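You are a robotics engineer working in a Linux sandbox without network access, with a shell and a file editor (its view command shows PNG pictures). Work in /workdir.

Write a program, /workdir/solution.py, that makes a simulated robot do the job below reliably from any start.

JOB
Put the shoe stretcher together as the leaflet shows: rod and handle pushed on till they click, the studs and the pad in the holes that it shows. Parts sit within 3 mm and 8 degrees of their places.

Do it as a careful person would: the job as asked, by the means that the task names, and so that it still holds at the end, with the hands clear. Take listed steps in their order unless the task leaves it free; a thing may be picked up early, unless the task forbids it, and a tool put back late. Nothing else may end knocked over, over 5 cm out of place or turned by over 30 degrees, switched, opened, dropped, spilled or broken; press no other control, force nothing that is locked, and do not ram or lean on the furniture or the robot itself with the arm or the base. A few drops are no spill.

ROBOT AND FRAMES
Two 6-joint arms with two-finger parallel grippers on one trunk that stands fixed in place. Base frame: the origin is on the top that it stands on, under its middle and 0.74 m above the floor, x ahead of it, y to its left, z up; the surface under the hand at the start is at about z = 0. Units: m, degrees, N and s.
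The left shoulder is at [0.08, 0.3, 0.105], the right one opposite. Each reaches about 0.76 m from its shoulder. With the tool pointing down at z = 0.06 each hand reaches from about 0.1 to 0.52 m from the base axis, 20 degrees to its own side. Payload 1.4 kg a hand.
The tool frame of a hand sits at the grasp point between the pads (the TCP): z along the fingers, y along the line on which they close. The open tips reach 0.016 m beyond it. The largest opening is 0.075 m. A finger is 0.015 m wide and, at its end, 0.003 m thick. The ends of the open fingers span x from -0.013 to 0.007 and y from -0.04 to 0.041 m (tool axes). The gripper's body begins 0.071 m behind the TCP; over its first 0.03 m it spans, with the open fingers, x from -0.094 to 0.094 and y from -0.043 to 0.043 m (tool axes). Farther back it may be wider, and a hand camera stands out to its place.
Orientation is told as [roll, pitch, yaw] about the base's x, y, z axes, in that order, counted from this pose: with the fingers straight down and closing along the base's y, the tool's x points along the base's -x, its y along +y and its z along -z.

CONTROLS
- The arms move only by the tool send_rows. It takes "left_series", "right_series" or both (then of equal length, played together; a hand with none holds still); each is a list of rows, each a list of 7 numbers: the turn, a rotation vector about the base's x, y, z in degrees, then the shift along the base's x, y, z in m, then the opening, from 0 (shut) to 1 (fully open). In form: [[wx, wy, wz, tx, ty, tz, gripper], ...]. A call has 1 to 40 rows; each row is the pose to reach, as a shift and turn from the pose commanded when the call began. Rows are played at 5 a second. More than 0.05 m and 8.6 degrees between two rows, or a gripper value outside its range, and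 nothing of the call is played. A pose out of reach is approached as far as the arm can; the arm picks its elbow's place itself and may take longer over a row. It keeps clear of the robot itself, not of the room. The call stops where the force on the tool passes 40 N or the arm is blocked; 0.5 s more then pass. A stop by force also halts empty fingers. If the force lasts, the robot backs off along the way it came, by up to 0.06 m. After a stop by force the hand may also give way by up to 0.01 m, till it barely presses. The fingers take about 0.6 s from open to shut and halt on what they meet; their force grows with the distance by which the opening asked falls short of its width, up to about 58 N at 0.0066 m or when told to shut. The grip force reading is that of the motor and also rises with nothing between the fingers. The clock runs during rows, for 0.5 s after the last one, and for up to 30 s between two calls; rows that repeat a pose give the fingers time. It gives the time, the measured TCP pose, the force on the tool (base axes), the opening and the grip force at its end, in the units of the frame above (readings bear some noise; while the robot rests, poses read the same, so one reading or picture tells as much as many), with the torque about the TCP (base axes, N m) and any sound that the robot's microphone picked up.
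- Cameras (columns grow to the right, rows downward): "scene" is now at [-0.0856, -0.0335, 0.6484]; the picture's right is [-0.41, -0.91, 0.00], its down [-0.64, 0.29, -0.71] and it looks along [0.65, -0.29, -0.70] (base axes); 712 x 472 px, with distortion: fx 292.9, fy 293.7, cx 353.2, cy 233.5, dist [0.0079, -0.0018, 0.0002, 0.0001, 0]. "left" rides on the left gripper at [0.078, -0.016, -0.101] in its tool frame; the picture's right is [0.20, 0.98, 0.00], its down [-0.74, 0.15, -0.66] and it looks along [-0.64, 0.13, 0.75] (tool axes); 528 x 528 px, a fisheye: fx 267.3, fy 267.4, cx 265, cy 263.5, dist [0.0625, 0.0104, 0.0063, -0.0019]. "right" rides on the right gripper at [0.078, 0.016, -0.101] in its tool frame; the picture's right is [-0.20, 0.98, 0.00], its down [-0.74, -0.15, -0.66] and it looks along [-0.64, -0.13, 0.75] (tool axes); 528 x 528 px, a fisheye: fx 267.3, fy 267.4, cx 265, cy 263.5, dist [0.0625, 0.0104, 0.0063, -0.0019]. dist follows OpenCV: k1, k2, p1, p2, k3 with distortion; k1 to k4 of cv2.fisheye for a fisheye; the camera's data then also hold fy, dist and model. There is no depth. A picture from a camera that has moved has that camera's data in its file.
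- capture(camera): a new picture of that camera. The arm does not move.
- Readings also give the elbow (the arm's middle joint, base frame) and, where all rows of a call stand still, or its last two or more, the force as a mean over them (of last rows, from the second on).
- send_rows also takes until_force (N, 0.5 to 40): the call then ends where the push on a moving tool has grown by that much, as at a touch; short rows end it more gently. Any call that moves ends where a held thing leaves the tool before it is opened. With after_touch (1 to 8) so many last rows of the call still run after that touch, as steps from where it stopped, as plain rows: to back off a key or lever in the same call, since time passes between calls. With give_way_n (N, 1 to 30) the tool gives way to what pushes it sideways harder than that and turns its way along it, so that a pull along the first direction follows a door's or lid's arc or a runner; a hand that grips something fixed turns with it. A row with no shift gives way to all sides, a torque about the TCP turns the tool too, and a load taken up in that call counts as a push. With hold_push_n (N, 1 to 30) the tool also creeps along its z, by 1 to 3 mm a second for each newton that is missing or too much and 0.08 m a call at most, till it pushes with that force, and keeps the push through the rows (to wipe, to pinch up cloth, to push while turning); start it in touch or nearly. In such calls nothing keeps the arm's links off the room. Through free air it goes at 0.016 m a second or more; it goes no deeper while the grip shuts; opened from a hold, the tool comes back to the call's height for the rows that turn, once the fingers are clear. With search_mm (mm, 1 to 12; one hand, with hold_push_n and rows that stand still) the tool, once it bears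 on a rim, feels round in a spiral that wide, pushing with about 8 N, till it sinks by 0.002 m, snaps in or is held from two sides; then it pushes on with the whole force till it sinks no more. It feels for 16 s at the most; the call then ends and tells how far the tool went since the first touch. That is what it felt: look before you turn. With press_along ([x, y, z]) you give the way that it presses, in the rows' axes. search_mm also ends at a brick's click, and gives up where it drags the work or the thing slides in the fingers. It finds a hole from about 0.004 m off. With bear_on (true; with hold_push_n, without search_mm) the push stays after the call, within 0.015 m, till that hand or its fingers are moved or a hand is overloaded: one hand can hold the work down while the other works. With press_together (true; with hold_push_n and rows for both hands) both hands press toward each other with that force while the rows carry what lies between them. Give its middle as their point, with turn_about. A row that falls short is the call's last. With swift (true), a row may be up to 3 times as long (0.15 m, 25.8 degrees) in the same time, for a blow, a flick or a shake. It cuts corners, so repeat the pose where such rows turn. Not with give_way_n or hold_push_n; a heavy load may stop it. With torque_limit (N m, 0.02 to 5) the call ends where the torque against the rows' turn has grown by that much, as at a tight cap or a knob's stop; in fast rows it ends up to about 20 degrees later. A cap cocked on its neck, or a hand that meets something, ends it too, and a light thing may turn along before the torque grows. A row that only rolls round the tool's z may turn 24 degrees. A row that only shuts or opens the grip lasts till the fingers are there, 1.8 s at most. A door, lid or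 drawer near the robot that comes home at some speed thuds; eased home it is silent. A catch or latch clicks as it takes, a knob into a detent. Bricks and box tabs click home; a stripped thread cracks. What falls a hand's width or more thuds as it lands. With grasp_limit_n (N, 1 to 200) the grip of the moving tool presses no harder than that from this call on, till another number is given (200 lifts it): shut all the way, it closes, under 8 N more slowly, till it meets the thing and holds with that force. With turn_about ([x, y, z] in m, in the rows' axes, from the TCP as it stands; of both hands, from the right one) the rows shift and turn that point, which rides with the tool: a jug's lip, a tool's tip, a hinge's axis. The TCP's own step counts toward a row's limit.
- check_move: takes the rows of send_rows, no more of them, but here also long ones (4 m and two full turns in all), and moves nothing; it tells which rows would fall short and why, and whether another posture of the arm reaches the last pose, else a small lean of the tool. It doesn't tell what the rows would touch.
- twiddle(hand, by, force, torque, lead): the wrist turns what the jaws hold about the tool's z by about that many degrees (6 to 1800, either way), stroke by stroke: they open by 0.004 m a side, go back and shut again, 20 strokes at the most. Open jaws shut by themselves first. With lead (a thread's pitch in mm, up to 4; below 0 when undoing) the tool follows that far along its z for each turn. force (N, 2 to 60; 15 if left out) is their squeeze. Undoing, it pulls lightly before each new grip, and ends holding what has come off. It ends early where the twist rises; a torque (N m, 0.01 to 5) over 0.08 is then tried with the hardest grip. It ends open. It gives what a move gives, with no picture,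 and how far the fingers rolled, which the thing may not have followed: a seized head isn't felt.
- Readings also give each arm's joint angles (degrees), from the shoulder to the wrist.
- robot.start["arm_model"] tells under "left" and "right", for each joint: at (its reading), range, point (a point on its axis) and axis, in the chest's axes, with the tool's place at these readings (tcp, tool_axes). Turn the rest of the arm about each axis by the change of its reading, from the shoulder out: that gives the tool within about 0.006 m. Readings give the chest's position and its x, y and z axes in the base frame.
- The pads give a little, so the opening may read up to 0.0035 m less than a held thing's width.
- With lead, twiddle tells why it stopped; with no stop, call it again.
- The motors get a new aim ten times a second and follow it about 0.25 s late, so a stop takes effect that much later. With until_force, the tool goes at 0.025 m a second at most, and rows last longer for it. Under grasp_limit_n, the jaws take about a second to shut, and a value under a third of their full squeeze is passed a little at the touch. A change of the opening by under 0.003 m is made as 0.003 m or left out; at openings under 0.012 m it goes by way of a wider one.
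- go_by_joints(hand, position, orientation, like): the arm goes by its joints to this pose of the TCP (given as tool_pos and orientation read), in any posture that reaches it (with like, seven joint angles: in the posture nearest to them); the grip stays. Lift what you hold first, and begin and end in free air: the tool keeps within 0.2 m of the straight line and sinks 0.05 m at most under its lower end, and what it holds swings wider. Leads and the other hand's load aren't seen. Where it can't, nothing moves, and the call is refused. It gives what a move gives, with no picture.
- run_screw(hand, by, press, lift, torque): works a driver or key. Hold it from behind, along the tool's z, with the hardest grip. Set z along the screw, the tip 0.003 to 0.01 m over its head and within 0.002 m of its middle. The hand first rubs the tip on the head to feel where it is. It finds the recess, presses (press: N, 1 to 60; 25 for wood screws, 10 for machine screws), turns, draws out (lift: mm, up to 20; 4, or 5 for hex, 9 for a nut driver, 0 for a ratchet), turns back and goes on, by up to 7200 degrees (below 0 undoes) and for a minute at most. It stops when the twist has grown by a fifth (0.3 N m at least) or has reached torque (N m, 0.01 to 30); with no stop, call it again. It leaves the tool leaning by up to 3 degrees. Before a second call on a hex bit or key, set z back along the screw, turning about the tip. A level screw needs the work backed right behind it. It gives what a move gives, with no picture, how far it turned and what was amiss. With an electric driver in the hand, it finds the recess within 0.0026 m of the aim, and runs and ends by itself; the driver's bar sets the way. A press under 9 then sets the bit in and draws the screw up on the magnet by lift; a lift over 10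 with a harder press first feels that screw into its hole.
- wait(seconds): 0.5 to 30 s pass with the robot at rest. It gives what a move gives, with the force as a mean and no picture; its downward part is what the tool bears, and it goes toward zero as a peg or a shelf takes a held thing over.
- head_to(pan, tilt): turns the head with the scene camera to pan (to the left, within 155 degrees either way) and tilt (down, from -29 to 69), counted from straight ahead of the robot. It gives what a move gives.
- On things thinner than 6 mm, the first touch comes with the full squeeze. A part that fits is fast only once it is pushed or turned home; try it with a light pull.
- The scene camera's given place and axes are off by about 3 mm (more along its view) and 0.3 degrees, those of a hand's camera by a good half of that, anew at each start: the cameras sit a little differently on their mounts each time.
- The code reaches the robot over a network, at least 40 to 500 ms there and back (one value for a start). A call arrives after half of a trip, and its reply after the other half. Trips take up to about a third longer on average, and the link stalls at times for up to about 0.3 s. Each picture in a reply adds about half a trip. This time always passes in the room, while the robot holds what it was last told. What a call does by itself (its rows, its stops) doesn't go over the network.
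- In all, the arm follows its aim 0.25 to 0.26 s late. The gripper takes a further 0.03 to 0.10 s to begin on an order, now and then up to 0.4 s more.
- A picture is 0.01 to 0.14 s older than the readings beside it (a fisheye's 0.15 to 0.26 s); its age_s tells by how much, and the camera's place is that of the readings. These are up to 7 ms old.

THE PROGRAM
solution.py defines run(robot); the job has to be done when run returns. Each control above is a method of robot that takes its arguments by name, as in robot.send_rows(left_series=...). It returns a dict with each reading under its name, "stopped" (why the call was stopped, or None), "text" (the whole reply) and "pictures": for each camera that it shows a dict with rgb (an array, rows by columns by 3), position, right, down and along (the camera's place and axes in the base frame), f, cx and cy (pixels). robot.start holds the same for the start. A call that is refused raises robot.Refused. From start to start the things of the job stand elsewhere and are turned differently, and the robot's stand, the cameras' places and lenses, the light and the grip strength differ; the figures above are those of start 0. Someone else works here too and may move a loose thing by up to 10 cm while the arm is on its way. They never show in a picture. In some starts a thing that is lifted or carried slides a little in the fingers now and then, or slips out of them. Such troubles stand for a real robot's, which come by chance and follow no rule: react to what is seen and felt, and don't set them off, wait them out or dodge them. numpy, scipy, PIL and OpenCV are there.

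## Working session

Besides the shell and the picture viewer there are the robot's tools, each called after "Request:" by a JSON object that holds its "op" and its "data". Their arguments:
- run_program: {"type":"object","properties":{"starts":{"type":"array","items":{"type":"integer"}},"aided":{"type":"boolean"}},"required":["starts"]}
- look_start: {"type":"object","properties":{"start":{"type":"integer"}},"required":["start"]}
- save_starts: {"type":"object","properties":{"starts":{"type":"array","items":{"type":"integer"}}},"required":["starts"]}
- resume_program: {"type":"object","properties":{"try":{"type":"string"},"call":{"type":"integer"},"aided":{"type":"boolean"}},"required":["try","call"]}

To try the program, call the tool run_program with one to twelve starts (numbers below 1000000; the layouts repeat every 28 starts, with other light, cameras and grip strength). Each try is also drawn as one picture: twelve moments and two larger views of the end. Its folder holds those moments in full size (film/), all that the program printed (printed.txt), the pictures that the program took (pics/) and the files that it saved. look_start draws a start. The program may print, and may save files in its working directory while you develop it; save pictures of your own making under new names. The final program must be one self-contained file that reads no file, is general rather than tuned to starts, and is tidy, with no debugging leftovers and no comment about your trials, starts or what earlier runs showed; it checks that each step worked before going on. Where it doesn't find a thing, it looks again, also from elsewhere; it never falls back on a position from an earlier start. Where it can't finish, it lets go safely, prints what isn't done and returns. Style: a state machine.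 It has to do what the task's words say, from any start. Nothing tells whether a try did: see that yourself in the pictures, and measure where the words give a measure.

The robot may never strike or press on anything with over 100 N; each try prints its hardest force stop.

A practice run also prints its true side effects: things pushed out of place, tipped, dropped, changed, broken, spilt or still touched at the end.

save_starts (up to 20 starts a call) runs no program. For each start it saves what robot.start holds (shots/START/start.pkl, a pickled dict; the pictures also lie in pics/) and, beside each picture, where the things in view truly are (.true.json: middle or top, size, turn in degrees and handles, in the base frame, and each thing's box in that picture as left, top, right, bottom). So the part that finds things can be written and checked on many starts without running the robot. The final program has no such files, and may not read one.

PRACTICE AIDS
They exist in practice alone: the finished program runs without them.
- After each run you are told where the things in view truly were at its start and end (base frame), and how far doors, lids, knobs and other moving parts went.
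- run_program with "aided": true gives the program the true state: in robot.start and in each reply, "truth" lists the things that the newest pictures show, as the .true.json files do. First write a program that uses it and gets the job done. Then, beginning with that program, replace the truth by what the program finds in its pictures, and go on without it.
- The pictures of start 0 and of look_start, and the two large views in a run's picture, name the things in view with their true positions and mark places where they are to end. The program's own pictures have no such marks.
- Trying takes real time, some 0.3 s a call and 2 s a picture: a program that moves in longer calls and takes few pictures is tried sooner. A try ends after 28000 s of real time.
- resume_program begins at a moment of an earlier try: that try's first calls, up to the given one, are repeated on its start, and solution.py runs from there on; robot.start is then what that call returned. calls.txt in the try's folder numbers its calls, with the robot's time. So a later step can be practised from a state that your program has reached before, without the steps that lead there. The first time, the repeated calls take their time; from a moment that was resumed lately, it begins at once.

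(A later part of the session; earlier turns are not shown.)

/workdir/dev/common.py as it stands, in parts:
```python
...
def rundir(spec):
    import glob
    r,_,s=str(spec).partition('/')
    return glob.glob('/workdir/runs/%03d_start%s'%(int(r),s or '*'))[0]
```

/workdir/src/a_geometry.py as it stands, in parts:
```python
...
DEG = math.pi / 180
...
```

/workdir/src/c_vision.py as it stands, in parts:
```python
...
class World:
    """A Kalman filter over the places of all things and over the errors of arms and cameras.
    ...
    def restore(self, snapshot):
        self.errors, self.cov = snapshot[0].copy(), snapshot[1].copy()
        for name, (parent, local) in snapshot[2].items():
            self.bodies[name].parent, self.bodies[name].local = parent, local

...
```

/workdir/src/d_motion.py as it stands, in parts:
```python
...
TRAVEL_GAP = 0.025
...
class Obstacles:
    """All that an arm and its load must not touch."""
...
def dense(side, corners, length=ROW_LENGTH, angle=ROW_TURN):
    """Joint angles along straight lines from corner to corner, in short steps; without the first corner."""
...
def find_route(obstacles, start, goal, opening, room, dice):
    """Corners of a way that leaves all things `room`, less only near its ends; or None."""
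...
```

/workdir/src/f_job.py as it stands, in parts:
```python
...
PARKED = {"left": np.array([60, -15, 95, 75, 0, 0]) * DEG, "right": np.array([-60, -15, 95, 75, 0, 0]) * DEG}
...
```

```bash
cd /workdir && cat src/e_plan.py src/e2_eyes.py
```

```text
# ---------------------------------------------------------------- planning

HOVER = 0.06  # the hand comes straight along its fingers from this far off
LIFT = 0.025
SHORT = 4 * MM  # the fingers need room beside a stud until it is this near its seat
FORK_OPENING = 0.056
LEAST_GAP = 0.5 * MM
REGRIP_COST = 3.0
HAND_CORNERS = box((0.09, -0.09), (-0.03, 0.03), (-0.07,))
STAGES = [(0.13, 0.03), (0.13, 0.1), (0.19, 0.02), (0.19, 0.07), (0.25, 0.05), (0.19, 0.115), (0.07, 0.11), (0.0, 0.11)]


def backed_off(tool, distance):
    return tool @ shift(0, 0, -distance)


def raised(tool, height):
    return shift(0, 0, height) @ tool


def awkwardness(world, side, tools):
    """The cost of tool poses: for a leaning hand, joints near their limits and a stretched elbow."""
    room = joint_room(world.rough_joints(side, tools))
    cost = (np.maximum(1 - room / (12 * DEG), 0) ** 2).sum(-1) + 2 * np.maximum(1 - room[..., 2] / (45 * DEG), 0)
    cost += (np.arccos(np.clip(-tools[..., 2, 2], -1, 1)) / (55 * DEG)) ** 2 + (tools[..., 2, 1] / 0.5) ** 2
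    lowest = tools[..., 2, 3] + (tools[..., 2, :3] @ HAND_CORNERS.T).min(-1)
    return np.where((room.min(-1) > JOINT_MARGIN) & (lowest > -0.01), cost, np.inf)


def tightness(obstacles, tools, opening, room=4 * MM):
    """The cost of the least gap that the hand leaves in any of the poses."""
    gap = room
    for tool in tools:
        gap = obstacles.gap(obstacles.world.joints_for(obstacles.side, tool), opening, gap)
        if gap < LEAST_GAP:
            return math.inf
    return 0.5 * (1 - gap / room)


def cheapest(costs, extra_cost):
    """The (cost, index) that is least once extra_cost(index), which is slow and never below 0, is added."""
    best = (math.inf, None)
    for index in np.argsort(costs):
        if costs[index] >= best[0]:
            break
        best = min(best, (costs[index] + extra_cost(index), index), key=lambda entry: entry[0])
    return best


def holding_force(toe, push):
    """What the fork exerts against a push: along its fingers, so that the mat's friction takes a share."""
    return 0.8 * push * toe[:3, 0] - max(10, 4 + 0.55 * push) * EZ


def plan_fork(world, side):
    """The tool's pose in the toe block's frame at which the fingers stand like a fork before its nose."""
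    toe, obstacles = world.pose("toe"), Obstacles(world, side, (OTHER[side], OTHER[side] + " arm"))
    options = list(itertools.product(np.arange(-65, 66, 5) * DEG, (0, 1)))
    forks = np.array([shift(-0.139, 0, TIP_HALF_WIDTH * math.sin(abs(pitch)) - 0.020) @ turn(pitch * EY) @ FINGERS_DOWN
                      @ turn(flip * math.pi * EZ) @ shift(0, 0, -TIP_LENGTH) for pitch, flip in options])
    tools = np.stack([toe @ forks, backed_off(toe @ forks, HOVER)], axis=1)
    costs = awkwardness(world, side, tools).max(1) + [((pitch + 45 * DEG) / (22 * DEG)) ** 2 + flip for pitch, flip in options]

    def extra_cost(index):
        q = world.joints_for(side, tools[index, 0])
        firm = bearable(q, lean_for(world, side, q, holding_force(toe, 30), carry(tools[index, 0], TIP_LENGTH * EZ)))
        return tightness(obstacles, tools[index], MAX_OPENING) + 3 * (not firm)

    index = cheapest(costs, extra_cost)[1]
    return None if index is None else forks[index]


def plan_view(world, side, point, shunned=()):
    """(cost, joint angles) for a good look at a point, from elsewhere than the `shunned` camera places."""
    outward = heading(point - SHOULDER[side])
    options = list(itertools.product(np.arange(-60, 61, 20) * DEG, np.arange(0, 61, 15) * DEG, (0.12, 0.17, 0.24, 0.32)))
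    tools = np.array([backed_off(shift(point) @ turn((outward + yaw) * EZ) @ turn(-pitch * EY) @ FINGERS_DOWN, distance)
                      for yaw, pitch, distance in options])
    eyes = (tools @ world.hand_camera(side))[:, :3, 3]
    costs = awkwardness(world, side, tools) + [0.3 * yaw ** 2 + 8 * distance for yaw, _, distance in options]
    for place in shunned:
        costs += 3 * (np.linalg.norm(eyes - place, axis=1) < 0.08)
    obstacles = Obstacles(world, side)
    blinds = [entry for entry in world.placed_solids() if entry[0] in ("leaflet", OTHER[side], OTHER[side] + " arm")]

    def extra_cost(index):
        free = obstacles.gap(world.joints_for(side, tools[index]), MAX_OPENING, 0.035) >= 0.035
        return 0 if free and not world.hidden(point[None], eyes[index], blinds)[0] else math.inf

    cost, index = cheapest(costs, extra_cost)
    return cost, None if index is None else world.joints_for(side, tools[index])


class Leg:
    """One carry of a part: the hand, the grip, the twin that is gripped, and where the part goes.

    goal: its pose on the mat in the board's frame or, if it `mounts`, its twin at the seat.
    fork: where the other hand has to stand meanwhile, or None.
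    """

    def __init__(self, side, grip, twin, goal, mounts, fork):
        self.side, self.grip, self.twin, self.goal, self.mounts, self.fork = side, grip, twin, goal, mounts, fork


class Table:
    """The costs of holding a part in each of some poses, by each hand and grip.

    They begin as lower bounds; the slow check for room is made only where it matters.
    """

    def __init__(self, world, poses, holds, sweep, extra_cost):
        self.poses, self.holds, self.sweep, self.extra_cost = np.array(poses), holds, sweep, extra_cost
        grips = np.array([grip.tool for _, grip in holds])
        self.costs = np.full((len(poses), len(holds)), np.inf)
        self.checked = np.zeros(self.costs.shape, bool)
        for side in SIDES:
            own = np.array([hand == side for hand, _ in holds])
            for row, pose in zip(self.costs, self.poses):
                row[own] = np.max([awkwardness(world, side, tools) for tools in sweep(pose @ grips[own])], axis=0)

    def check(self, place, hold):
        """Makes a cost exact; tells whether it was so already."""
        if self.checked[place, hold]:
            return True
        side, grip = self.holds[hold]
        self.costs[place, hold] += self.extra_cost(side, grip, self.sweep(self.poses[place] @ grip.tool))
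        self.checked[place, hold] = True
        return False


class Planner:
    """Finds the cheapest way of a part to its seat, with stops on the mat to take it anew if need be."""

    def __init__(self, world, name, engaged=False):
        self.world, self.name, self.part = world, name, PARTS[name]
        self.forks = {side: plan_fork(world, OTHER[side]) if self.part.on_rod else None for side in SIDES}
        self.obstacles = {side: Obstacles(world, side, (name, OTHER[side], OTHER[side] + " arm"), self.holder_solids(side))
                          for side in SIDES}
        self.seat = world.pose("toe") @ self.part.seat
        self.holds = list(itertools.product(SIDES, self.part.grips))
        self.efforts = np.array([grip.cost for _, grip in self.holds])
        self.mount = Table(world, [self.seat @ twin for twin in self.part.twins], self.holds, self.mount_sweep, self.mount_cost)
        self.mount.costs[:, [not grip.mounts or (self.part.on_rod and self.forks[side] is None)
                             for side, grip in self.holds]] = np.inf
        self.pick = self.mount if engaged else self.top_table([world.pose(name) @ twin for twin in self.part.twins])
        self.stage = None

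    def holder_solids(self, side):
        if self.forks[side] is None:
            return []
        tool = self.world.pose("toe") @ self.forks[side]
        chain = self.world.true_chain(OTHER[side], self.world.joints_for(OTHER[side], tool))
        return [(solid, tool @ pose) for solid, pose in hand_solids(OTHER[side], FORK_OPENING)] + arm_solids(chain)

    def top_table(self, poses):
        return Table(self.world, poses, self.holds, lambda tool: [tool, raised(tool, LIFT), backed_off(tool, HOVER)],
                     lambda side, grip, tools: tightness(self.obstacles[side], tools, grip.opening(0.016)))

    def mount_sweep(self, tool):
        axis = self.seat[:3, 0]
        return [shift(axis * SHORT * (not self.part.on_rod)) @ tool, shift(axis * (self.part.entry + 0.012)) @ tool,
                backed_off(tool, 0.04)]

    def mount_cost(self, side, grip, tools):
        q = self.world.joints_for(side, tools[0])
        lean = lean_for(self.world, side, q, -self.seat[:3, 0], self.seat[:3, 3])
        share = next((share for share in (1, 0.9, 0.8, 0.7) if bearable(q, share * self.part.push * lean)), -math.inf)
        return 8 * (1 - share) + (tightness(self.obstacles[side], tools, grip.opening(0.008)) if share > 0 else 0)

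    def stages(self):
        """Poses on the mat in which the part has room."""
        board, rests = self.world.pose("board"), self.part.rests
        upright = (self.world.pose(self.name) @ inverse(rests[0]))[2, 2] > 0.9
        poses = [board @ shift(*place, 0) @ turn(yaw * DEG * EZ) @ rest for place in STAGES
                 for yaw in range(0, 360, 15) for rest in (rests[:1] if upright else rests)]
        return [pose for pose in poses
                if self.obstacles["left"].solids_gap(part_solids(self.name, raised(pose, 7 * MM)), 6 * MM) >= 6 * MM]

    def chain(self, stops):
        """The cheapest way with so many stops, by the present costs: (cost, [(table, place, hold), ...])."""
        onward = [self.mount.costs.min(0) + self.efforts]
        for _ in range(stops):
            resting = (self.stage.costs + onward[-1]).min(1, keepdims=True) + REGRIP_COST
            onward.append((self.stage.costs + resting).min(0) + self.efforts)
        totals = self.pick.costs + onward.pop()
        place, hold = np.unravel_index(totals.argmin(), totals.shape)
        entries = [(self.pick, place, hold)]
        while onward:
            leaving = self.stage.costs + onward.pop()
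            place = (self.stage.costs[:, hold] + leaving.min(1)).argmin()
            entries += [(self.stage, place, hold), (self.stage, place, leaving[place].argmin())]
            hold = entries[-1][2]
        return totals.min(), entries + [(self.mount, self.mount.costs[:, hold].argmin(), hold)]

    def first_leg(self):
        """The first Leg of the cheapest way, or None."""
        self.cost, self.entries = math.inf, None
        for stops in range(1 if self.pick is self.mount else 4):
            if self.cost < (stops + 0.5) * REGRIP_COST:
                break
            if stops == 1:
                self.stage = self.top_table(self.stages())
            while True:
                cost, entries = self.chain(stops)
                if cost >= self.cost:
                    break
                if all([table.check(place, hold) for table, place, hold in entries]):
                    self.cost, self.entries = cost, entries
        if self.entries is None:
            return None
        (_, twin, hold), (table, place, _) = self.entries[:2]
        mounts = table is self.mount
        goal = self.part.twins[place] if mounts else inverse(self.world.pose("board")) @ table.poses[place]
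        side, grip = self.holds[hold]
        return Leg(side, grip, self.part.twins[twin], goal, mounts, self.forks[side] if mounts else None)


# ---------------------------------------------------------------- looking

REACHES = (40, 24, 14, 8, 4, 2.5, 2.5)
SLID = spread([0, 0, 1], [1, 1, 0])  # a thing on a level top may shift and turn a little
PUSHED = spread([0, 0, 8], [10, 10, 0])
SLIPPED = spread([3, 8, 3], [4, 0.5, 4])  # in the fingers
LYING = spread([0.7, 0.7, 6], [3, 3, 0.3])


class Eyes:
    """Takes pictures and keeps the world model true to them. lost: things that are not where they were."""

    def __init__(self, rig):
        self.rig, self.world = rig, rig.world
        self.lost = set()
        self.picture, self.matches = None, {}

    def fit(self, fresh=(), start=None):
        """Fits all known things. A load is fitted only while `fresh`: it shows the same in every picture."""
        world, camera = self.world, self.picture.camera
        names = [body.name for body in world.known()]
        passive = [member for name in self.lost if world.is_known(name) for member in world.family(name)]
        if camera in SIDES:
            passive += [name for name in world.load(camera) if name not in fresh]
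            names += [camera] * (not world.load(camera) and not self.rig.lean[camera].any())
        return world.fit(self.picture, names, REACHES, passive, start)

    def total(self, matches, name):
        return sum((matches[member] for member in self.world.family(name)), Match())

    def scenery(self, matches):
        """How well a picture is matched at all: by the board alone, or with the things on it."""
        return max(matches["board"], self.total(matches, "board"), key=lambda match: (match.confirms(), match.share))

    def look(self, camera, fresh=()):
        """Corrects the model by a new picture; tells whether the picture could be matched."""
        world = self.world
        self.picture = self.rig.capture(camera)
        prior = world.snapshot()
        self.matches = self.fit(fresh)
        if self.scenery(self.matches).share < 0.75:
            self.try_other_starts(prior, fresh)
        if not self.scenery(self.matches).confirms():
            world.restore(prior)
            self.matches = {name: Match() for name in self.matches}
            return False
        for name in ("toe", "rack", *PARTS):
            if world.is_known(name) and world.bodies[name].parent != "toe":
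                prior = self.follow(name, prior, fresh)
        return True

    def try_other_starts(self, prior, fresh):
        """A camera's place may be too far off for the search for edges to take hold at once."""
        world = self.world
        best = world.snapshot()
        for _ in range(10):
            world.restore(prior)
            start = self.rig.dice.multivariate_normal(np.zeros(len(world.cov)), world.cov, check_valid="ignore")
            matches = self.fit(fresh, start)
            if sum(matches.values(), Match()).agreed > sum(self.matches.values(), Match()).agreed:
                self.matches, best = matches, world.snapshot()
                if self.scenery(matches).share > 0.85:
                    break
        world.restore(best)

    def follow(self, name, prior, fresh):
        """Tries whether a thing that matches badly has moved a little, else counts it lost. Gives the prior to go on with."""
        world, match = self.world, self.total(self.matches, name)
        held = world.root(name) in SIDES
        if name not in self.lost and match.telling >= 15 and match.share < (0.9 if held else 0.7):
            best = world.snapshot()
            world.restore(prior)
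            world.loosen(name, SLIPPED if held else PUSHED)
            loosened = world.snapshot()
            matches = self.fit((*fresh, name))
            trial = self.total(matches, name)
            if trial.confirms() and trial.agreed > 1.15 * match.agreed + 5:
                self.matches, match, prior = matches, trial, loosened
            else:
                world.restore(best)
        if match.refutes() and name != "rack":
            self.lost.add(name)
        elif match.confirms() and match.share > 0.8:
            self.lost.discard(name)
        return prior

    def patches(self, name, count=3):
        """The places where the last picture may show a thing, likeliest first."""
        free = open_view(self.world, self.picture, (name, *self.lost))
        return likely_places(self.world, self.picture, free, SHAPES[name][PARTS[name].key if name in PARTS else 0], count)

    def search(self, name):
        """Searches the last picture for a thing that lies on a level top; tells whether it was found for sure."""
        world, solid = self.world, SHAPES[name][0]
        rests = PARTS[name].rests if name in PARTS else [lying(name, np.eye(4))]
        free = open_view(world, self.picture, (name, *self.lost))
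        turns = np.arange(0, 2 * math.pi, np.clip(solid.thickness / solid.radius / 4, 3 * DEG, 15 * DEG))
        attitudes, poses = [turn(angle * EZ) @ rest for rest in rests for angle in turns], []
        for _, place in self.patches(name):
            places, best = grid(place, 0.012 + 0.6 * solid.thickness, 0.002 + solid.thickness / 50), []
            for _, pose in rank_poses(world, self.picture, free, name, attitudes, places, 0.003):
                if len(best) < (4 if poses else 10) and all(unlike(name, pose, other) for other in best):
                    best.append(pose)
            poses += best
        prior, trials = world.snapshot(), []
        for pose in poses:
            world.place(name, "board", inverse(world.pose("board")) @ pose, LYING if name in PARTS else 2 * SLID)
            match = sum(world.fit(self.picture, world.family(name), REACHES[2:]).values(), Match())
            score = (2 * match.agreed - match.telling) * (1 if is_usual(name, pose) else 0.7)
            trials.append((score, match, world.pose(name), world.snapshot()))
            world.restore(prior)
        if not trials:
            return False
        score, match, pose, state = max(trials, key=lambda trial: trial[0])
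        rivals = [trial[0] for trial in trials if unlike(name, pose, trial[2])]
        if not match.confirms() or match.share < 0.7 or score < 1.15 * max(rivals, default=0):
            return False
        world.restore(state)
        self.lost.discard(name)
        return True


def is_usual(name, pose):
    """Whether a thing has the side up that it usually has."""
    return name not in PARTS or (pose @ inverse(PARTS[name].rests[0]))[2, 2] > 0.9


def unlike(name, pose, other):
    """Whether two poses of a thing differ by more than a fit can make up for."""
    key = SHAPES[name][0].centre
    if np.linalg.norm(carry(pose, key) - carry(other, key)) > 0.012:
        return True
    if name == "spacer":
        return abs(pose[:3, 0] @ other[:3, 0]) < math.cos(25 * DEG)
    askew = angle_between(pose[:3, 0], other[:3, 0]) > 25 * DEG
    return askew or (name == "heel" and angle_between(pose[:3, 2], other[:3, 2]) > 25 * DEG)
```

```bash
cd /workdir && cat dev/hooks.py; cat dev/S.sh dev/L.sh dev/m.py; cat dev/RESUME
```

```text
# ---- dev hooks
import pickle, time, os, sys, traceback
np.set_printoptions(suppress=True, linewidth=200, precision=1)
DEV = dict(n=0, calls=0, truth=[], save=True, t0=time.time(), stop=None)
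CONF = {}
if os.path.exists('/workdir/dev/CONF.py'): exec(open('/workdir/dev/CONF.py').read())
TRUE_NAME = dict(toe='toe block', heel='heel block', rod='stretcher rod', spacer='spacer', handle='handle', pad='instep pad', stud1='stud', stud2='stud', stud3='stud', rack='rack')
CENTRE = dict(toe=(-.076, 0, -.002), heel=(.0273, 0, -.001), rod=(.0715, 0, 0), spacer=(.02, 0, 0), handle=(.0165, 0, 0), pad=(-.0005, 0, 0), stud1=(-.001, 0, 0), stud2=(-.001, 0, 0), stud3=(-.001, 0, 0), rack=(0, 0, .012))
def true_thing(w, name):
    c = carry(w.pose(name), CENTRE[name])
    t = [x for x in DEV['truth'] if TRUE_NAME[name] in x['name']]
    return c, (min(t, key=lambda x: np.linalg.norm(np.array(x['centre']) - c)) if t else None)
def truth_err(w, name):
    if not w.is_known(name): return ''
    c, t = true_thing(w, name)
    if t is None: return ''
    return 'err%s' % ((c - t['centre']) @ w.pose('toe')[:3, :3] * 1e3)
def overlay(w, pic, k=2):
    im = cv2.resize(np.ascontiguousarray(pic.raw[..., ::-1].astype(np.uint8)), None, fx=k, fy=k, interpolation=cv2.INTER_CUBIC)
    cam = w.camera_pose(pic)
    for o in w.outlines(pic, [b.name for b in w.known()] + ['left', 'right']):
        off, sure = w.measure(pic, o, np.zeros((len(o.points), len(w.cov))), 2.5)
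        for p, a, s in zip(pic.pixels(carry(inverse(cam), o.points)), off, sure):
            cv2.circle(im, tuple(int(round(v * k + (k - 1) / 2)) for v in p), 1 if k > 1 else 0, (0, 255, 0) if s > 0 and abs(a) < 1 else (0, 255, 255) if s > 0 else (255, 128, 0) if s < 0 else (0, 0, 255), -1)
    return im[::-1, ::-1] if pic.fisheye else im
class Spy:
    def __init__(s, robot):
        s.r = robot; s.start = robot.start; s.Refused = robot.Refused
        DEV['truth'] = robot.start.get('truth', [])
    def __getattr__(s, name):
        def f(**k):
            DEV['calls'] += 1
            r = getattr(s.r, name)(**k)
            if r.get('truth'): DEV['truth'] = r['truth']
            if name != 'capture':
                DEV['reply'] = r
                odd = [l for l in r['text'].splitlines() if not l.startswith(('stops so far', 'clock', 'left_', 'right_', 'chest', 'head', 'truth', 'left joints allow', 'right joints allow'))]
                if odd: print('   [%d] %s !! %s' % (DEV['calls'], name, ' | '.join(odd)[:300]))
            else: DEV['last_capture'] = r
            return r
        return f
def dump_look(eyes, before, tag=''):
    w = eyes.world; job = DEV['job']
    DEV['n'] += 1
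    extra = ''
    if job.name and w.is_known(job.name):
        name = job.name
        extra = '| %s %s toe %s' % (name, truth_err(w, name), truth_err(w, 'toe'))
        if job.leg is not None and np.linalg.norm(job.off_seat(name)[1:]) < .03 and job.off_seat(name)[0] < PARTS[name].entry + .04:
            rel = inverse(job.seat_pose(name)) @ w.pose(name)
            extra += ' off%s tilt%s toe@%s %.1f bias%s' % (rel[:3, 3] / MM, rel[1:3, 0] / DEG, w.relative('toe', 'board')[:2, 3] / MM, heading(w.relative('toe', 'board')[:3, 0]) / DEG, job.rig.bias[job.leg.side] / DEG)
        elif job.leg is not None and w.root(name) is None:
            extra += ' miss%s' % (carry(inverse(w.pose(name) @ job.leg.grip.tool), w.pose(job.leg.side)[:3, 3]) / MM)
    print(' '.join((' '.join(['%s%d [%d] %s' % (tag, DEV['n'], DEV['calls'], eyes.picture.camera[0]), ' '.join('%s %.2f/%d' % (n, v.share, v.telling) for n, v in eyes.matches.items() if v.telling > 9 and (v.share < .75 or n == job.name)), 'LOST%s' % sorted(eyes.lost) if eyes.lost else '', extra])).split()).join(['  ', '']).replace('[ ', '['))
    if DEV['save']:
        cv2.imwrite('o%03d.jpg' % DEV['n'], overlay(w, eyes.picture), [1, 85])
        pickle.dump(dict(before=before, after=w.snapshot(), joints=dict(w.joints), mount=w.mount, camera=eyes.picture.camera, reply=DEV['last_capture'], lost=set(eyes.lost), name=job.name), open('p%03d.pkl' % DEV['n'], 'wb'))
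def state_before(w):
    return pickle.dumps((w.snapshot(), dict(w.joints), dict(w.opening), dict(w.colours)))
_look = Eyes.look
def look(self, camera, *a, **k):
    before = state_before(self.world)
    r = _look(self, camera, *a, **k)
    dump_look(self, before, 'look ' if r else 'BADlook ')
    return r
Eyes.look = look
_search = Eyes.search
def search(self, name):
    before = state_before(self.world)
    r = _search(self, name)
    dump_look(self, before, 'search %s %s %s ' % (name, r, truth_err(self.world, name)))
    return r
Eyes.search = search
_follow = Eyes.follow
def follow(self, name, prior, *a):
    old = self.world.bodies[name].local
    r = _follow(self, name, prior, *a)
    if r is not prior: print('   followed', name, step_between(old, self.world.bodies[name].local) / ([DEG] * 3 + [MM] * 3))
    return r
Eyes.follow = follow
_exert = Rig.exert
def exert(self, leans):
    w = self.world; t0 = {s: w.pose(s) for s in leans}
    _exert(self, leans)
    R = DEV['job'].seat_pose(DEV['job'].name)[:3, :3] if DEV['job'].name else w.pose('board')[:3, :3]
    print('   exert', *[x for s in leans for x in (s[0], '%.0fdeg' % (np.abs(leans[s]).max() / DEG), (w.pose(s)[:3, 3] - t0[s][:3, 3]) @ R / MM, 'F', np.array(DEV['reply'][s + '_ft_force']) @ R)])
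Rig.exert = exert
_first = Planner.first_leg
def first_leg(self):
    leg = _first(self); w = self.world
    print('   plan cost %.1f' % self.cost)
    for tb, pl, h in self.entries or []:
        side, g = self.holds[h]; rel = inverse(w.pose('board')) @ tb.poses[pl]; tool = tb.poses[pl] @ g.tool
        print('     ', side, 'c %.1f g %.1f' % (tb.costs[pl, h], g.cost), g.point / MM, 'tilt %.0f' % (math.acos(-tool[2, 2]) / DEG), 'q', np.round(w.joints_for(side, tool) / DEG).astype(int), 'at', rel[:2, 3] / MM, 'yaw %.0f' % (heading(rel[:3, 0]) / DEG))
    return leg
Planner.first_leg = first_leg
_step = Job.step
def step(self, state):
    DEV['job'] = self
    checkpoint(self, state)
    print('%s %s [call %d, %.0f s, clock %.0f]' % (state.name, self.name, DEV['calls'], time.time() - DEV['t0'], DEV.get('reply', {}).get('clock', 0)), flush=True)
    if time.time() - DEV['t0'] > CONF.get('seconds', 2400) or sum(self.setbacks.values()) > CONF.get('setbacks', 4) or self.misses > CONF.get('misses', 6) or CONF.get('stop', lambda j, s: 0)(self, state):
        print('DEV STOP'); return State.DONE
    n = sum(self.setbacks.values())
    r = _step(self, state)
    if sum(self.setbacks.values()) > n: print('  TROUBLE', self.problem)
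    if state is State.TAKE and self.leg: print('   closed %.1f for %.1f' % (self.world.opening[self.leg.side] / MM, self.leg.grip.width / MM))
    return r
Job.step = step
def checkpoint(job, st):
    w = job.world
    own = {k: v for k, v in job.__dict__.items() if k not in ('rig', 'world', 'eyes', 'leg')}
    leg = job.leg and dict(job.leg.__dict__, grip=job.leg.grip.__dict__)
    state = dict(snap=w.snapshot(), world={k: v for k, v in w.__dict__.items() if k not in ('bodies', 'errors', 'cov')}, rig={k: v for k, v in job.rig.__dict__.items() if k not in ('robot', 'world')},
                 job=own, leg=leg, lost=job.eyes.lost, calls=DEV['calls'], n=DEV['n'], state=st.name)
    pickle.dump(state, open('ck%03d_%s.pkl' % (DEV['calls'], st.name), 'wb'))
def restored(robot, path):
    state = pickle.load(open(path, 'rb'))
    first = pickle.load(open('/workdir/shots/0/start.pkl', 'rb'))
    spy = Spy(robot); spy.start = first
    job = Job(spy); w = job.world
    w.restore(state['snap']); w.__dict__.update(state['world'])
    job.rig.__dict__.update(state['rig'])
    if 'command' not in state['rig']: job.rig.command = {s: job.rig.aim[s] + job.rig.lean[s] for s in SIDES}
    job.__dict__.update(state['job']); job.eyes.lost = state['lost']
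    if state['leg']:
        job.leg = Leg.__new__(Leg); job.leg.__dict__.update(state['leg'])
        job.leg.grip = Grip.__new__(Grip); job.leg.grip.__dict__.update(state['leg']['grip'])
    DEV.update(calls=state['calls'], n=state['n'], job=job)
    return job, State[state['state']]
def run(robot):
    if os.path.exists('/workdir/dev/RESUME') and robot.start.get('clock', 1) > 0:
        job, state = restored(robot, open('/workdir/dev/RESUME').read().strip())
    else:
        job, state = Job(Spy(robot)), State.SURVEY
    if 'main' in CONF: return CONF['main'](job, state)
    while state is not State.DONE:
        state = job.step(state)
#!/bin/bash
# S.sh run: troubles and outcome of each start
for d in $(printf "/workdir/runs/%03d_start*" $1); do echo "== $(basename $d)"; grep -nE 'TROUBLE|!!|followed|BADlook|search|Not done|put together|DEV STOP|Error|Traceback' $d/printed.txt | grep -v 'heard: snap$' | sed -e 's/ bias\[.*//' -e 's/toe err\[[^]]*\]//' -e 's/ toe@.*//' | cut -c1-${2:-130} | head -${3:-14}; grep -E '^[A-Z_]+ ' $d/printed.txt | awk '$1=="ENGAGE"{e[$2]++} $1=="PUT_DOWN"{p[$2]++} {last=$0} END{for(k in e) if(e[k]>1) printf "%s engages %d; ",k,e[k]; for(k in p) printf "%s staged %d; ",k,p[k]; print last}'; done
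#!/bin/bash
# L.sh run start [from to]: short log
f=$(printf "/workdir/runs/%03d_start%s/printed.txt" $1 $2)
sed -e 's/ bias\[.*//' -e 's/toe err\[[^]]*\]//' -e 's/ toe@.*//' $f | cut -c1-170 | sed -n "${3:-1},${4:-\$}p"
import sys,glob,cv2,numpy as np
sys.path.insert(0,'/workdir/dev')
from common import mont,lab
from common import rundir
run=rundir(sys.argv[1])
ids=[int(a) for a in sys.argv[2:]]
n=1 if len(ids)==1 else 2 if len(ids)<=4 else 3 if len(ids)<=9 else 4
size={1:1056,2:800,3:560,4:420}[n]
ims=[]
for i in ids:
    im=cv2.imread(run+'/o%03d.jpg'%i);k=size/im.shape[1]
    ims.append(lab(cv2.resize(im,None,fx=k,fy=k,interpolation=cv2.INTER_AREA),i))
mont(ims,n,'/workdir/v/a.png')
/workdir/runs/021_start6/ck226_PLAN.pkl
```

```bash
cd /workdir && dev/L.sh 24 20 1 30 | cut -c1-330; grep -n '!!' runs/024_start20/printed.txt | head -8 | cut -c1-420; head -20 runs/024_start20/calls.txt | cut -c1-200; ls runs/024_start20 | head -40 | tr '\n' ' '
```

```text
SURVEY None [call 0, 0 s, clock 0]
  look 1 [2] s board 0.62/123 leaflet 0.48/33 LOST['heel']
  look 2 [4] r leaflet 0.29/51 LOST['heel']
  look 3 [8] l leaflet 0.23/35 LOST['heel']
   [10] send_rows !! left hand out of reach, approached as far as the arm can: row 1 (row 1: the arm can't take that pose from this posture; short by 0.022 m and 4.0 degr
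N 28
[-31.3   9.4 125.5  65.6  11.2 -30.4]
  look 4 [13] l board 0.51/99 leaflet 0.55/42 LOST['heel']
  look 5 [15] l board 0.48/107 leaflet 0.59/44 handle 0.61/23 LOST['heel']
  look 6 [17] l board 0.45/110 leaflet 0.67/46 handle 0.74/23 LOST['heel']
unbearable [ 0.   6.   7.5 29.6  2.7  4.8]
   [18] send_rows !! left hand out of reach, approached as far as the arm can: row 14 (row 14: the arm is stretched; short by 0.022 m and 3.0 degrees)
5:   [10] send_rows !! left hand out of reach, approached as far as the arm can: row 1 (row 1: the arm can't take that pose from this posture; short by 0.022 m and 4.0 degrees)
12:   [18] send_rows !! left hand out of reach, approached as far as the arm can: row 14 (row 14: the arm is stretched; short by 0.022 m and 3.0 degrees)
1 0.1 s capture
2 1.1 s capture
3 5.4 s send_rows
4 5.5 s capture
5 11.2 s send_rows
6 12.8 s send_rows
7 15.6 s send_rows
8 15.8 s capture
9 21.9 s send_rows
10 22.9 s send_rows
11 25.0 s send_rows
12 29.5 s send_rows
13 29.6 s capture
14 33.9 s send_rows
15 33.9 s capture
16 40.7 s send_rows
17 40.8 s capture
18 44.7 s send_rows
calls.txt ck000_SURVEY.pkl film film.png o001.jpg o002.jpg o003.jpg o004.jpg o005.jpg o006.jpg p001.pkl p002.pkl p003.pkl p004.pkl p005.pkl p006.pkl pics printed.txt solution.py 
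```

```bash
cd /workdir && cat dev/t22.py dev/t37.py dev/t19.py dev/common.py dev/load.py dev/ck.py; python3 dev/t22.py
```

```text
exec(open('/workdir/dev/load.py').read())
for s in range(28):
    d,t=load_start(s)
    b=get(t,'board');B=shift(*b['centre'][:2],.009)@turn(EZ*b['yaw']*DEG)
    h=get(t,'heel');toe=get(t,'toe');lf=get(t,'leaflet')
    hh=carry(inverse(B),h['centre']) if h else None
    print(s,'board',np.round(b['centre'][:2],3),round(b['yaw']),'toe',np.round(toe['centre'][:2],3) if toe else None,'heel',np.round(h['centre'][:2],3) if h else None,np.round(hh[:2],3) if h else None,round((h['yaw']-b['yaw']+180)%360-180) if h else None,'L',np.round(d['left_tool_pos'],2),'R',np.round(d['right_tool_pos'],2))
exec(open('dev/t19.py').read().split("if __name__")[0])
def best(tb):
    if not np.isfinite(tb.costs).any(): return 'no reach'
    n=0
    while True:
        i,j=np.unravel_index(tb.costs.argmin(),tb.costs.shape)
        if not np.isfinite(tb.costs[i,j]): return 'no room(%d)'%n
        if tb.check(i,j): return '%s %.1f'%(tb.holds[j][0][0],tb.costs[i,j])
        n+=1
pull=float(os.environ.get('PULL',0))
for s in map(int,sys.argv[1:]):
    w=truth_world(s);b=w.bodies['board'];b.local=b.local@shift(-pull,0,0)
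    for n in list(PARTS)[:5]+['pad']:
        p=Planner(w,n)
        print(s,n,'pick:',best(p.pick),'| mount:',best(p.mount),'| forks',[k[0] for k in SIDES if p.forks[k] is not None],flush=True)
        w.place(n,'toe',PARTS[n].seat,[0]*6)
exec(open('dev/load.py').read())
def truth_world(s):
    d,t=load_start(s)
    for c in ('left','right'):
        for x in json.load(open(f'shots/{s}/pics/000_{c}.true.json'))['things']:
            if not get(t,x['name']): t.append(x)
    w=World(d)
    if not get(t,'heel'): print(s,'no heel');return None
    seed(w,t);l=get(t,'leaflet')
    if l: w.place('leaflet',None,shift(*l['centre'][:2],0)@turn(EZ*l['yaw']*DEG),[0]*6)
    return w
def describe(w,side,tool):
    q=w.joints_for(side,tool);z=tool[:3,2]
    return 'tilt%3.0f q%s'%(math.acos(-z[2])/DEG,np.round(q/DEG).astype(int))
if __name__=='__main__':
  for s in map(int,sys.argv[1:]) if sys.argv[1:] else range(28):
    w=truth_world(s)
    if w is None: continue
    B=w.pose('board');t0=time.time()
    row=['== %d yaw %.0f heel %.0f:'%(s,heading(B[:3,0])/DEG,heading(w.relative('heel','board')[:3,0])/DEG)]
    for n in PARTS:
        t1=time.time();p=Planner(w,n);leg=p.first_leg()
        row.append('%s %.1f %s (%.0fs)'%(n,p.cost,''.join(p.holds[e[2]][0][0] for e in p.entries[::2]) if leg else '-',time.time()-t1))
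        if leg and len(sys.argv)>1:
            for tb,pl,h in p.entries:
                side,g=p.holds[h];rel=inverse(B)@tb.poses[pl]
                print('   ',n,side,'c %.1f'%tb.costs[pl,h],'g %.1f'%g.cost,g.point/MM,describe(w,side,tb.poses[pl]@g.tool),'at',rel[:2,3],'yaw %.0f'%(heading(rel[:3,0])/DEG))
            if p.forks[side] is not None: print('      fork',describe(w,OTHER[side],w.pose('toe')@p.forks[side]))
        w.place(n,'toe',PARTS[n].seat,[0]*6)
    print(' '.join(row),flush=True)
import json,pickle,numpy as np,cv2
def project(cam,P):
    P=np.asarray(P,float).reshape(-1,3)-np.asarray(cam['position'])
    x=P@np.asarray(cam['right']);y=P@np.asarray(cam['down']);z=P@np.asarray(cam['along'])
    k=cam['dist']
    if cam['model']=='fisheye':
        r=np.hypot(x,y);th=np.arctan2(r,z);t2=th*th
        td=th*(1+t2*(k[0]+t2*(k[1]+t2*(k[2]+t2*k[3]))))
        s=td/np.maximum(r,1e-12);a=x*s;b=y*s
    else:
        a=x/z;b=y/z;r2=a*a+b*b;d=1+r2*(k[0]+r2*(k[1]+r2*k[4]))
        a,b=a*d+2*k[2]*a*b+k[3]*(r2+2*a*a),b*d+k[2]*(r2+2*b*b)+2*k[3]*a*b
    return np.c_[cam['f']*a+cam['cx'],cam['fy']*b+cam['cy']]
def warp(cam,img,O,U,V,ur,vr,res):
    u=np.arange(ur[0],ur[1],res);v=np.arange(vr[0],vr[1],res)
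    uu,vv=np.meshgrid(u,v)
    P=np.asarray(O)+uu[...,None]*np.asarray(U)+vv[...,None]*np.asarray(V)
    px=project(cam,P).reshape(len(v),len(u),2).astype(np.float32)
    return cv2.remap(img,px[...,0],px[...,1],cv2.INTER_CUBIC)
def load(s):
    d=pickle.load(open(f'shots/{s}/start.pkl','rb'))
    t=json.load(open(f'shots/{s}/pics/000_scene.true.json'))['things']
    return d,t
def get(t,n): 
    r=[x for x in t if n in x['name']]
    return r[0] if r else None
def pk(f): return pickle.load(open(f,'rb'))
def bgr(c): return np.ascontiguousarray(c['rgb'][...,::-1])
def mont(ims,n,f='v/a.png'):
    h=max(i.shape[0] for i in ims);w=max(i.shape[1] for i in ims)
    ims=[cv2.copyMakeBorder(i if i.ndim==3 else cv2.cvtColor(i,cv2.COLOR_GRAY2BGR),0,h-i.shape[0],0,w-i.shape[1],cv2.BORDER_CONSTANT) for i in ims]
    while len(ims)%n: ims.append(np.zeros_like(ims[0]))
    cv2.imwrite(f,np.vstack([np.hstack(ims[i:i+n]) for i in range(0,len(ims),n)]))
def lab(im,t):
    im=np.ascontiguousarray(im);cv2.putText(im,str(t),(3,15),0,.5,(0,255,255),1);return im
def crop(im,x0,y0,x1,y1,k=3):
    return cv2.resize(im[y0:y1,x0:x1],None,fx=k,fy=k,interpolation=cv2.INTER_CUBIC)


def rundir(spec):
    import glob
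    r,_,s=str(spec).partition('/')
    return glob.glob('/workdir/runs/%03d_start%s'%(int(r),s or '*'))[0]
import sys,glob,pickle,json,time,os
sys.path.insert(0,'/workdir/dev')
for _f in ['/workdir/src/%s.py'%f for f in ['a_geometry','b_shapes','b2_parts','b3_parts','c_vision','c2_search','d_motion','e_plan','e2_eyes','f_job']]: os.path.exists(_f) and exec(compile(open(_f).read(),_f,'exec'))
from common import pk,bgr,mont,lab,crop,get,rundir
from common import load as load_start
np.set_printoptions(suppress=True,linewidth=200,precision=2)
def overlay(w,pic,names=None,k=2,show=('rack',)):
    im=cv2.resize(np.ascontiguousarray(pic.raw[...,::-1].astype(np.uint8)),None,fx=k,fy=k,interpolation=cv2.INTER_CUBIC)
    cam=w.camera_pose(pic)
    for o in w.outlines(pic,names or [b.name for b in w.known()]+['left','right']):
        off,sure=w.measure(pic,o,np.zeros((len(o.points),len(w.cov))),2.5)
        for p,a,s in zip(pic.pixels(carry(inverse(cam),o.points)),off,sure):
            cv2.circle(im,tuple(int(round(v*k+(k-1)/2)) for v in p),1 if k>1 else 0,(0,255,0) if s>0 and abs(a)<1 else (0,255,255) if s>0 else (255,128,0) if s<0 else (0,0,255),-1)
    for n,so,P in w.placed_solids(pic.camera):
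        if so.colour is None and n in show:
            for p in pic.pixels(carry(inverse(cam)@P,so.outline(carry(inverse(P),cam[:3,3]),.008)[0])):cv2.circle(im,tuple(int(round(v*k+(k-1)/2)) for v in p),0,(255,0,255),-1)
    return im[::-1,::-1] if pic.fisheye else im

def seed(w,truth):
    b=get(truth,'board');w.place('board',None,shift(*b['centre'][:2],.009)@turn(EZ*b['yaw']*DEG),[0,0,.5*DEG,3*MM,3*MM,0])
    flat=[.1*DEG,.1*DEG,1*DEG,1*MM,1*MM,.1*MM]
    w.place('rack','board',shift(0,-.09,0),flat);w.place('toe','board',shift(-.069,.0405,.024),flat)
    h=get(truth,'heel');w.place('heel',None,shift(*h['centre'][:2],.033)@turn(EZ*h['yaw']*DEG)@shift(-.0275,0,0),[0]*6);w.attach('heel','board');w.place('heel','board',w.bodies['heel'].local,np.array(flat)*[1,1,2,2,2,1])
    s=[.5*DEG]*3+[1*MM,1*MM,.5*MM]
    w.place('rod','rack',shift(-.0865,-.009,.024),s);w.place('spacer','rack',shift(.115,-.009,.026),s);w.place('handle','rack',shift(.222,.015,.025),s)
    for i,u in enumerate((-.26,-.212,-.164)):w.place('stud%d'%(i+1),'rack',shift(u,-.03,.0235)@UP,s)
    w.place('pad','rack',shift(-.235,.03,.0235)@UP,s)
exec(open('/workdir/dev/load.py').read())
exec(open('/workdir/dev/hooks.py').read())
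class Dummy:
    start={};Refused=Exception
def job_at(run,name):
    f=sorted(glob.glob(rundir(run)+'/ck%s*.pkl'%name))[-1]
    return restored(Dummy(),f)
0 board [ 0.45 -0.3 ] -45 toe [ 0.37 -0.17] heel [ 0.66 -0.44] [0.25 0.05] -35 L [0.4  0.3  0.12] R [ 0.19 -0.63  0.12]
1 board [ 0.43 -0.17] -50 toe [ 0.37 -0.04] heel [ 0.64 -0.33] [0.26 0.06] -158 L [0.4  0.3  0.12] R [ 0.4  -0.3   0.12]
2 board [ 0.35 -0.22] -47 toe [ 0.28 -0.09] heel [ 0.6  -0.36] [0.28 0.09] 178 L [0.4  0.3  0.12] R [ 0.4  -0.3   0.12]
3 board [ 0.3  -0.35] -90 toe [ 0.34 -0.21] heel [ 0.35 -0.63] [0.28 0.05] -73 L [0.4  0.3  0.11] R [ 0.4  -0.3   0.12]
4 board [0.5  0.05] 0 toe [0.36 0.09] heel [0.72 0.12] [0.22 0.07] -45 L [0.3  0.24 0.13] R [ 0.4  -0.3   0.13]
5 board [ 0.39 -0.11] -45 toe [0.32 0.02] heel [ 0.61 -0.28] [0.28 0.04] -48 L [0.39 0.22 0.15] R [ 0.4  -0.3   0.12]
6 board [ 0.42 -0.21] -45 toe [ 0.35 -0.08] heel [ 0.65 -0.31] [0.23 0.09] 54 L [0.4  0.3  0.11] R [ 0.4  -0.3   0.12]
7 board [0.49 0.02] -7 toe [0.35 0.07] heel [0.78 0.07] [0.28 0.08] -129 L [0.39 0.22 0.14] R [ 0.4  -0.3   0.12]
8 board [ 0.46 -0.18] -45 toe [ 0.38 -0.05] heel [ 0.69 -0.32] [0.27 0.06] -110 L [0.4  0.3  0.12] R [ 0.4  -0.3   0.12]
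9 board [ 0.47 -0.32] -44 toe [ 0.39 -0.19] heel [ 0.69 -0.41] [0.22 0.09] -164 L [0.4  0.3  0.12] R [ 0.19 -0.63  0.12]
10 board [ 0.39 -0.18] -45 toe [ 0.32 -0.05] heel [ 0.59 -0.33] [0.26 0.03] 112 L [0.4  0.3  0.12] R [ 0.4  -0.3   0.12]
11 board [ 0.42 -0.2 ] -45 toe [ 0.35 -0.07] heel [ 0.67 -0.34] [0.27 0.08] -154 L [0.4  0.3  0.12] R [ 0.4  -0.3   0.13]
12 board [0.5  0.05] 0 toe [0.36 0.09] heel [0.73 0.09] [0.23 0.04] 0 L [0.39 0.22 0.13] R [ 0.4  -0.3   0.12]
13 board [ 0.39 -0.25] -47 toe [ 0.32 -0.12] heel [ 0.63 -0.4 ] [0.27 0.08] -46 L [0.39 0.3  0.12] R [ 0.4  -0.3   0.12]
14 board [0.48 0.02] -7 toe [0.34 0.07] heel [0.74 0.08] [0.25 0.1 ] 172 L [0.39 0.22 0.12] R [ 0.4  -0.3   0.12]
15 board [ 0.39 -0.24] -44 toe [ 0.31 -0.11] heel [ 0.59 -0.42] [0.27 0.02] 85 L [0.4  0.3  0.11] R [ 0.4  -0.3   0.12]
16 board [ 0.41 -0.19] -44 toe [ 0.33 -0.07] heel [ 0.69 -0.32] [0.29 0.11] 53 L [0.4  0.3  0.11] R [ 0.4  -0.3   0.12]
17 board [ 0.3  -0.34] -90 toe [ 0.34 -0.2 ] heel [ 0.4  -0.58] [0.24 0.1 ] -69 L [0.4  0.3  0.11] R [ 0.4  -0.3   0.12]
18 board [ 0.39 -0.25] -45 toe [ 0.32 -0.12] heel [ 0.61 -0.34] [0.22 0.09] -60 L [0.4  0.3  0.11] R [ 0.4  -0.3   0.12]
19 board [ 0.42 -0.28] -45 toe [ 0.35 -0.15] heel [ 0.63 -0.39] [0.22 0.07] -95 L [0.4  0.3  0.12] R [ 0.19 -0.63  0.12]
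20 board [0.4  0.05] 0 toe [0.26 0.09] heel [0.68 0.17] [0.28 0.12] 76 L [0.38 0.22 0.13] R [ 0.39 -0.3   0.13]
21 board [ 0.45 -0.31] -44 toe [ 0.38 -0.18] heel [ 0.66 -0.48] [0.27 0.03] -171 L [0.4  0.3  0.12] R [ 0.4  -0.3   0.12]
22 board [ 0.38 -0.25] -48 toe [ 0.31 -0.11] heel [ 0.61 -0.37] [0.25 0.1 ] -32 L [0.4  0.3  0.12] R [ 0.4  -0.3   0.12]
23 board [ 0.46 -0.19] -48 toe [ 0.4  -0.06] heel [ 0.66 -0.38] [0.27 0.02] 98 L [0.4  0.3  0.12] R [ 0.4  -0.3   0.12]
24 board [ 0.3  -0.35] -90 toe [ 0.34 -0.21] heel [ 0.37 -0.61] [0.26 0.07] 20 L [0.4  0.3  0.11] R [ 0.4  -0.3   0.12]
25 board [0.4  0.05] 0 toe [0.26 0.09] heel [0.69 0.13] [0.29 0.08] 128 L [0.39 0.22 0.13] R [ 0.4  -0.3   0.13]
26 board [ 0.45 -0.32] -46 toe [ 0.38 -0.19] heel [ 0.69 -0.44] [0.25 0.09] 173 L [0.39 0.3  0.12] R [ 0.19 -0.63  0.12]
27 board [0.4  0.05] 0 toe [0.26 0.09] heel [0.67 0.11] [0.27 0.06] 158 L [0.39 0.22 0.13] R [ 0.4  -0.3   0.13]
```

```bash
cd /workdir && cat > dev/t38.py <<'E'
exec(open('/workdir/dev/ck.py').read())
p=pk(rundir('24/20')+'/p003.pkl')
d,t=load_start(20)
w=World(d);w.restore(p['after']);w.joints=p['joints']
print(w.joints['left']/DEG)
ob=Obstacles(w,'left')
c=find_route(ob,w.joints['left'],PARKED['left'],0.075,TRAVEL_GAP,np.random.default_rng(0))
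print(np.array(c)/DEG)
path=dense('left',c,0.035);print(len(path));print(np.array(path)[18:27]/DEG)
p4=pk(rundir('24/20')+'/p004.pkl');print(p4['joints']['left']/DEG)
print(p['reply']['text'][:1500])
E
python3 dev/t38.py; grep -n '!!' runs/024_start20/printed.txt | cut -c1-600
```

```text
[-45.3  -6.6 104.1  66.9   0.2  -0.4]
[[-45.3  -6.6 104.1  66.9   0.2  -0.4]
 [-20.4 -12.7 105.6  49.5 -10.4  -0.6]
 [  5.9  -7.7  76.5  76.1  17.5  12.2]
 [ 48.9 -33.7  50.5  56.9  14.4  -9.1]
 [ 60.  -15.   95.   75.    0.    0. ]]
40
[[ 30.5 -22.6  61.7  65.1  15.7   0. ]
 [ 33.6 -24.4  59.8  63.8  15.5  -1.5]
 [ 36.6 -26.3  58.   62.4  15.3  -3. ]
 [ 39.7 -28.1  56.1  61.   15.   -4.5]
 [ 42.8 -30.   54.3  59.7  14.8  -6. ]
 [ 45.8 -31.8  52.4  58.3  14.6  -7.6]
 [ 48.9 -33.7  50.5  56.9  14.4  -9.1]
 [ 49.7 -32.5  53.5  58.1  13.4  -8.5]
 [ 50.4 -31.2  56.5  59.3  12.5  -7.9]]
[-70.9  -5.5  50.3  83.9 -28.8 -51.5]
taken
5:   [10] send_rows !! left hand out of reach, approached as far as the arm can: row 1 (row 1: the arm can't take that pose from this posture; short by 0.022 m and 4.0 degrees)
12:   [18] send_rows !! left hand out of reach, approached as far as the arm can: row 14 (row 14: the arm is stretched; short by 0.022 m and 3.0 degrees)
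```

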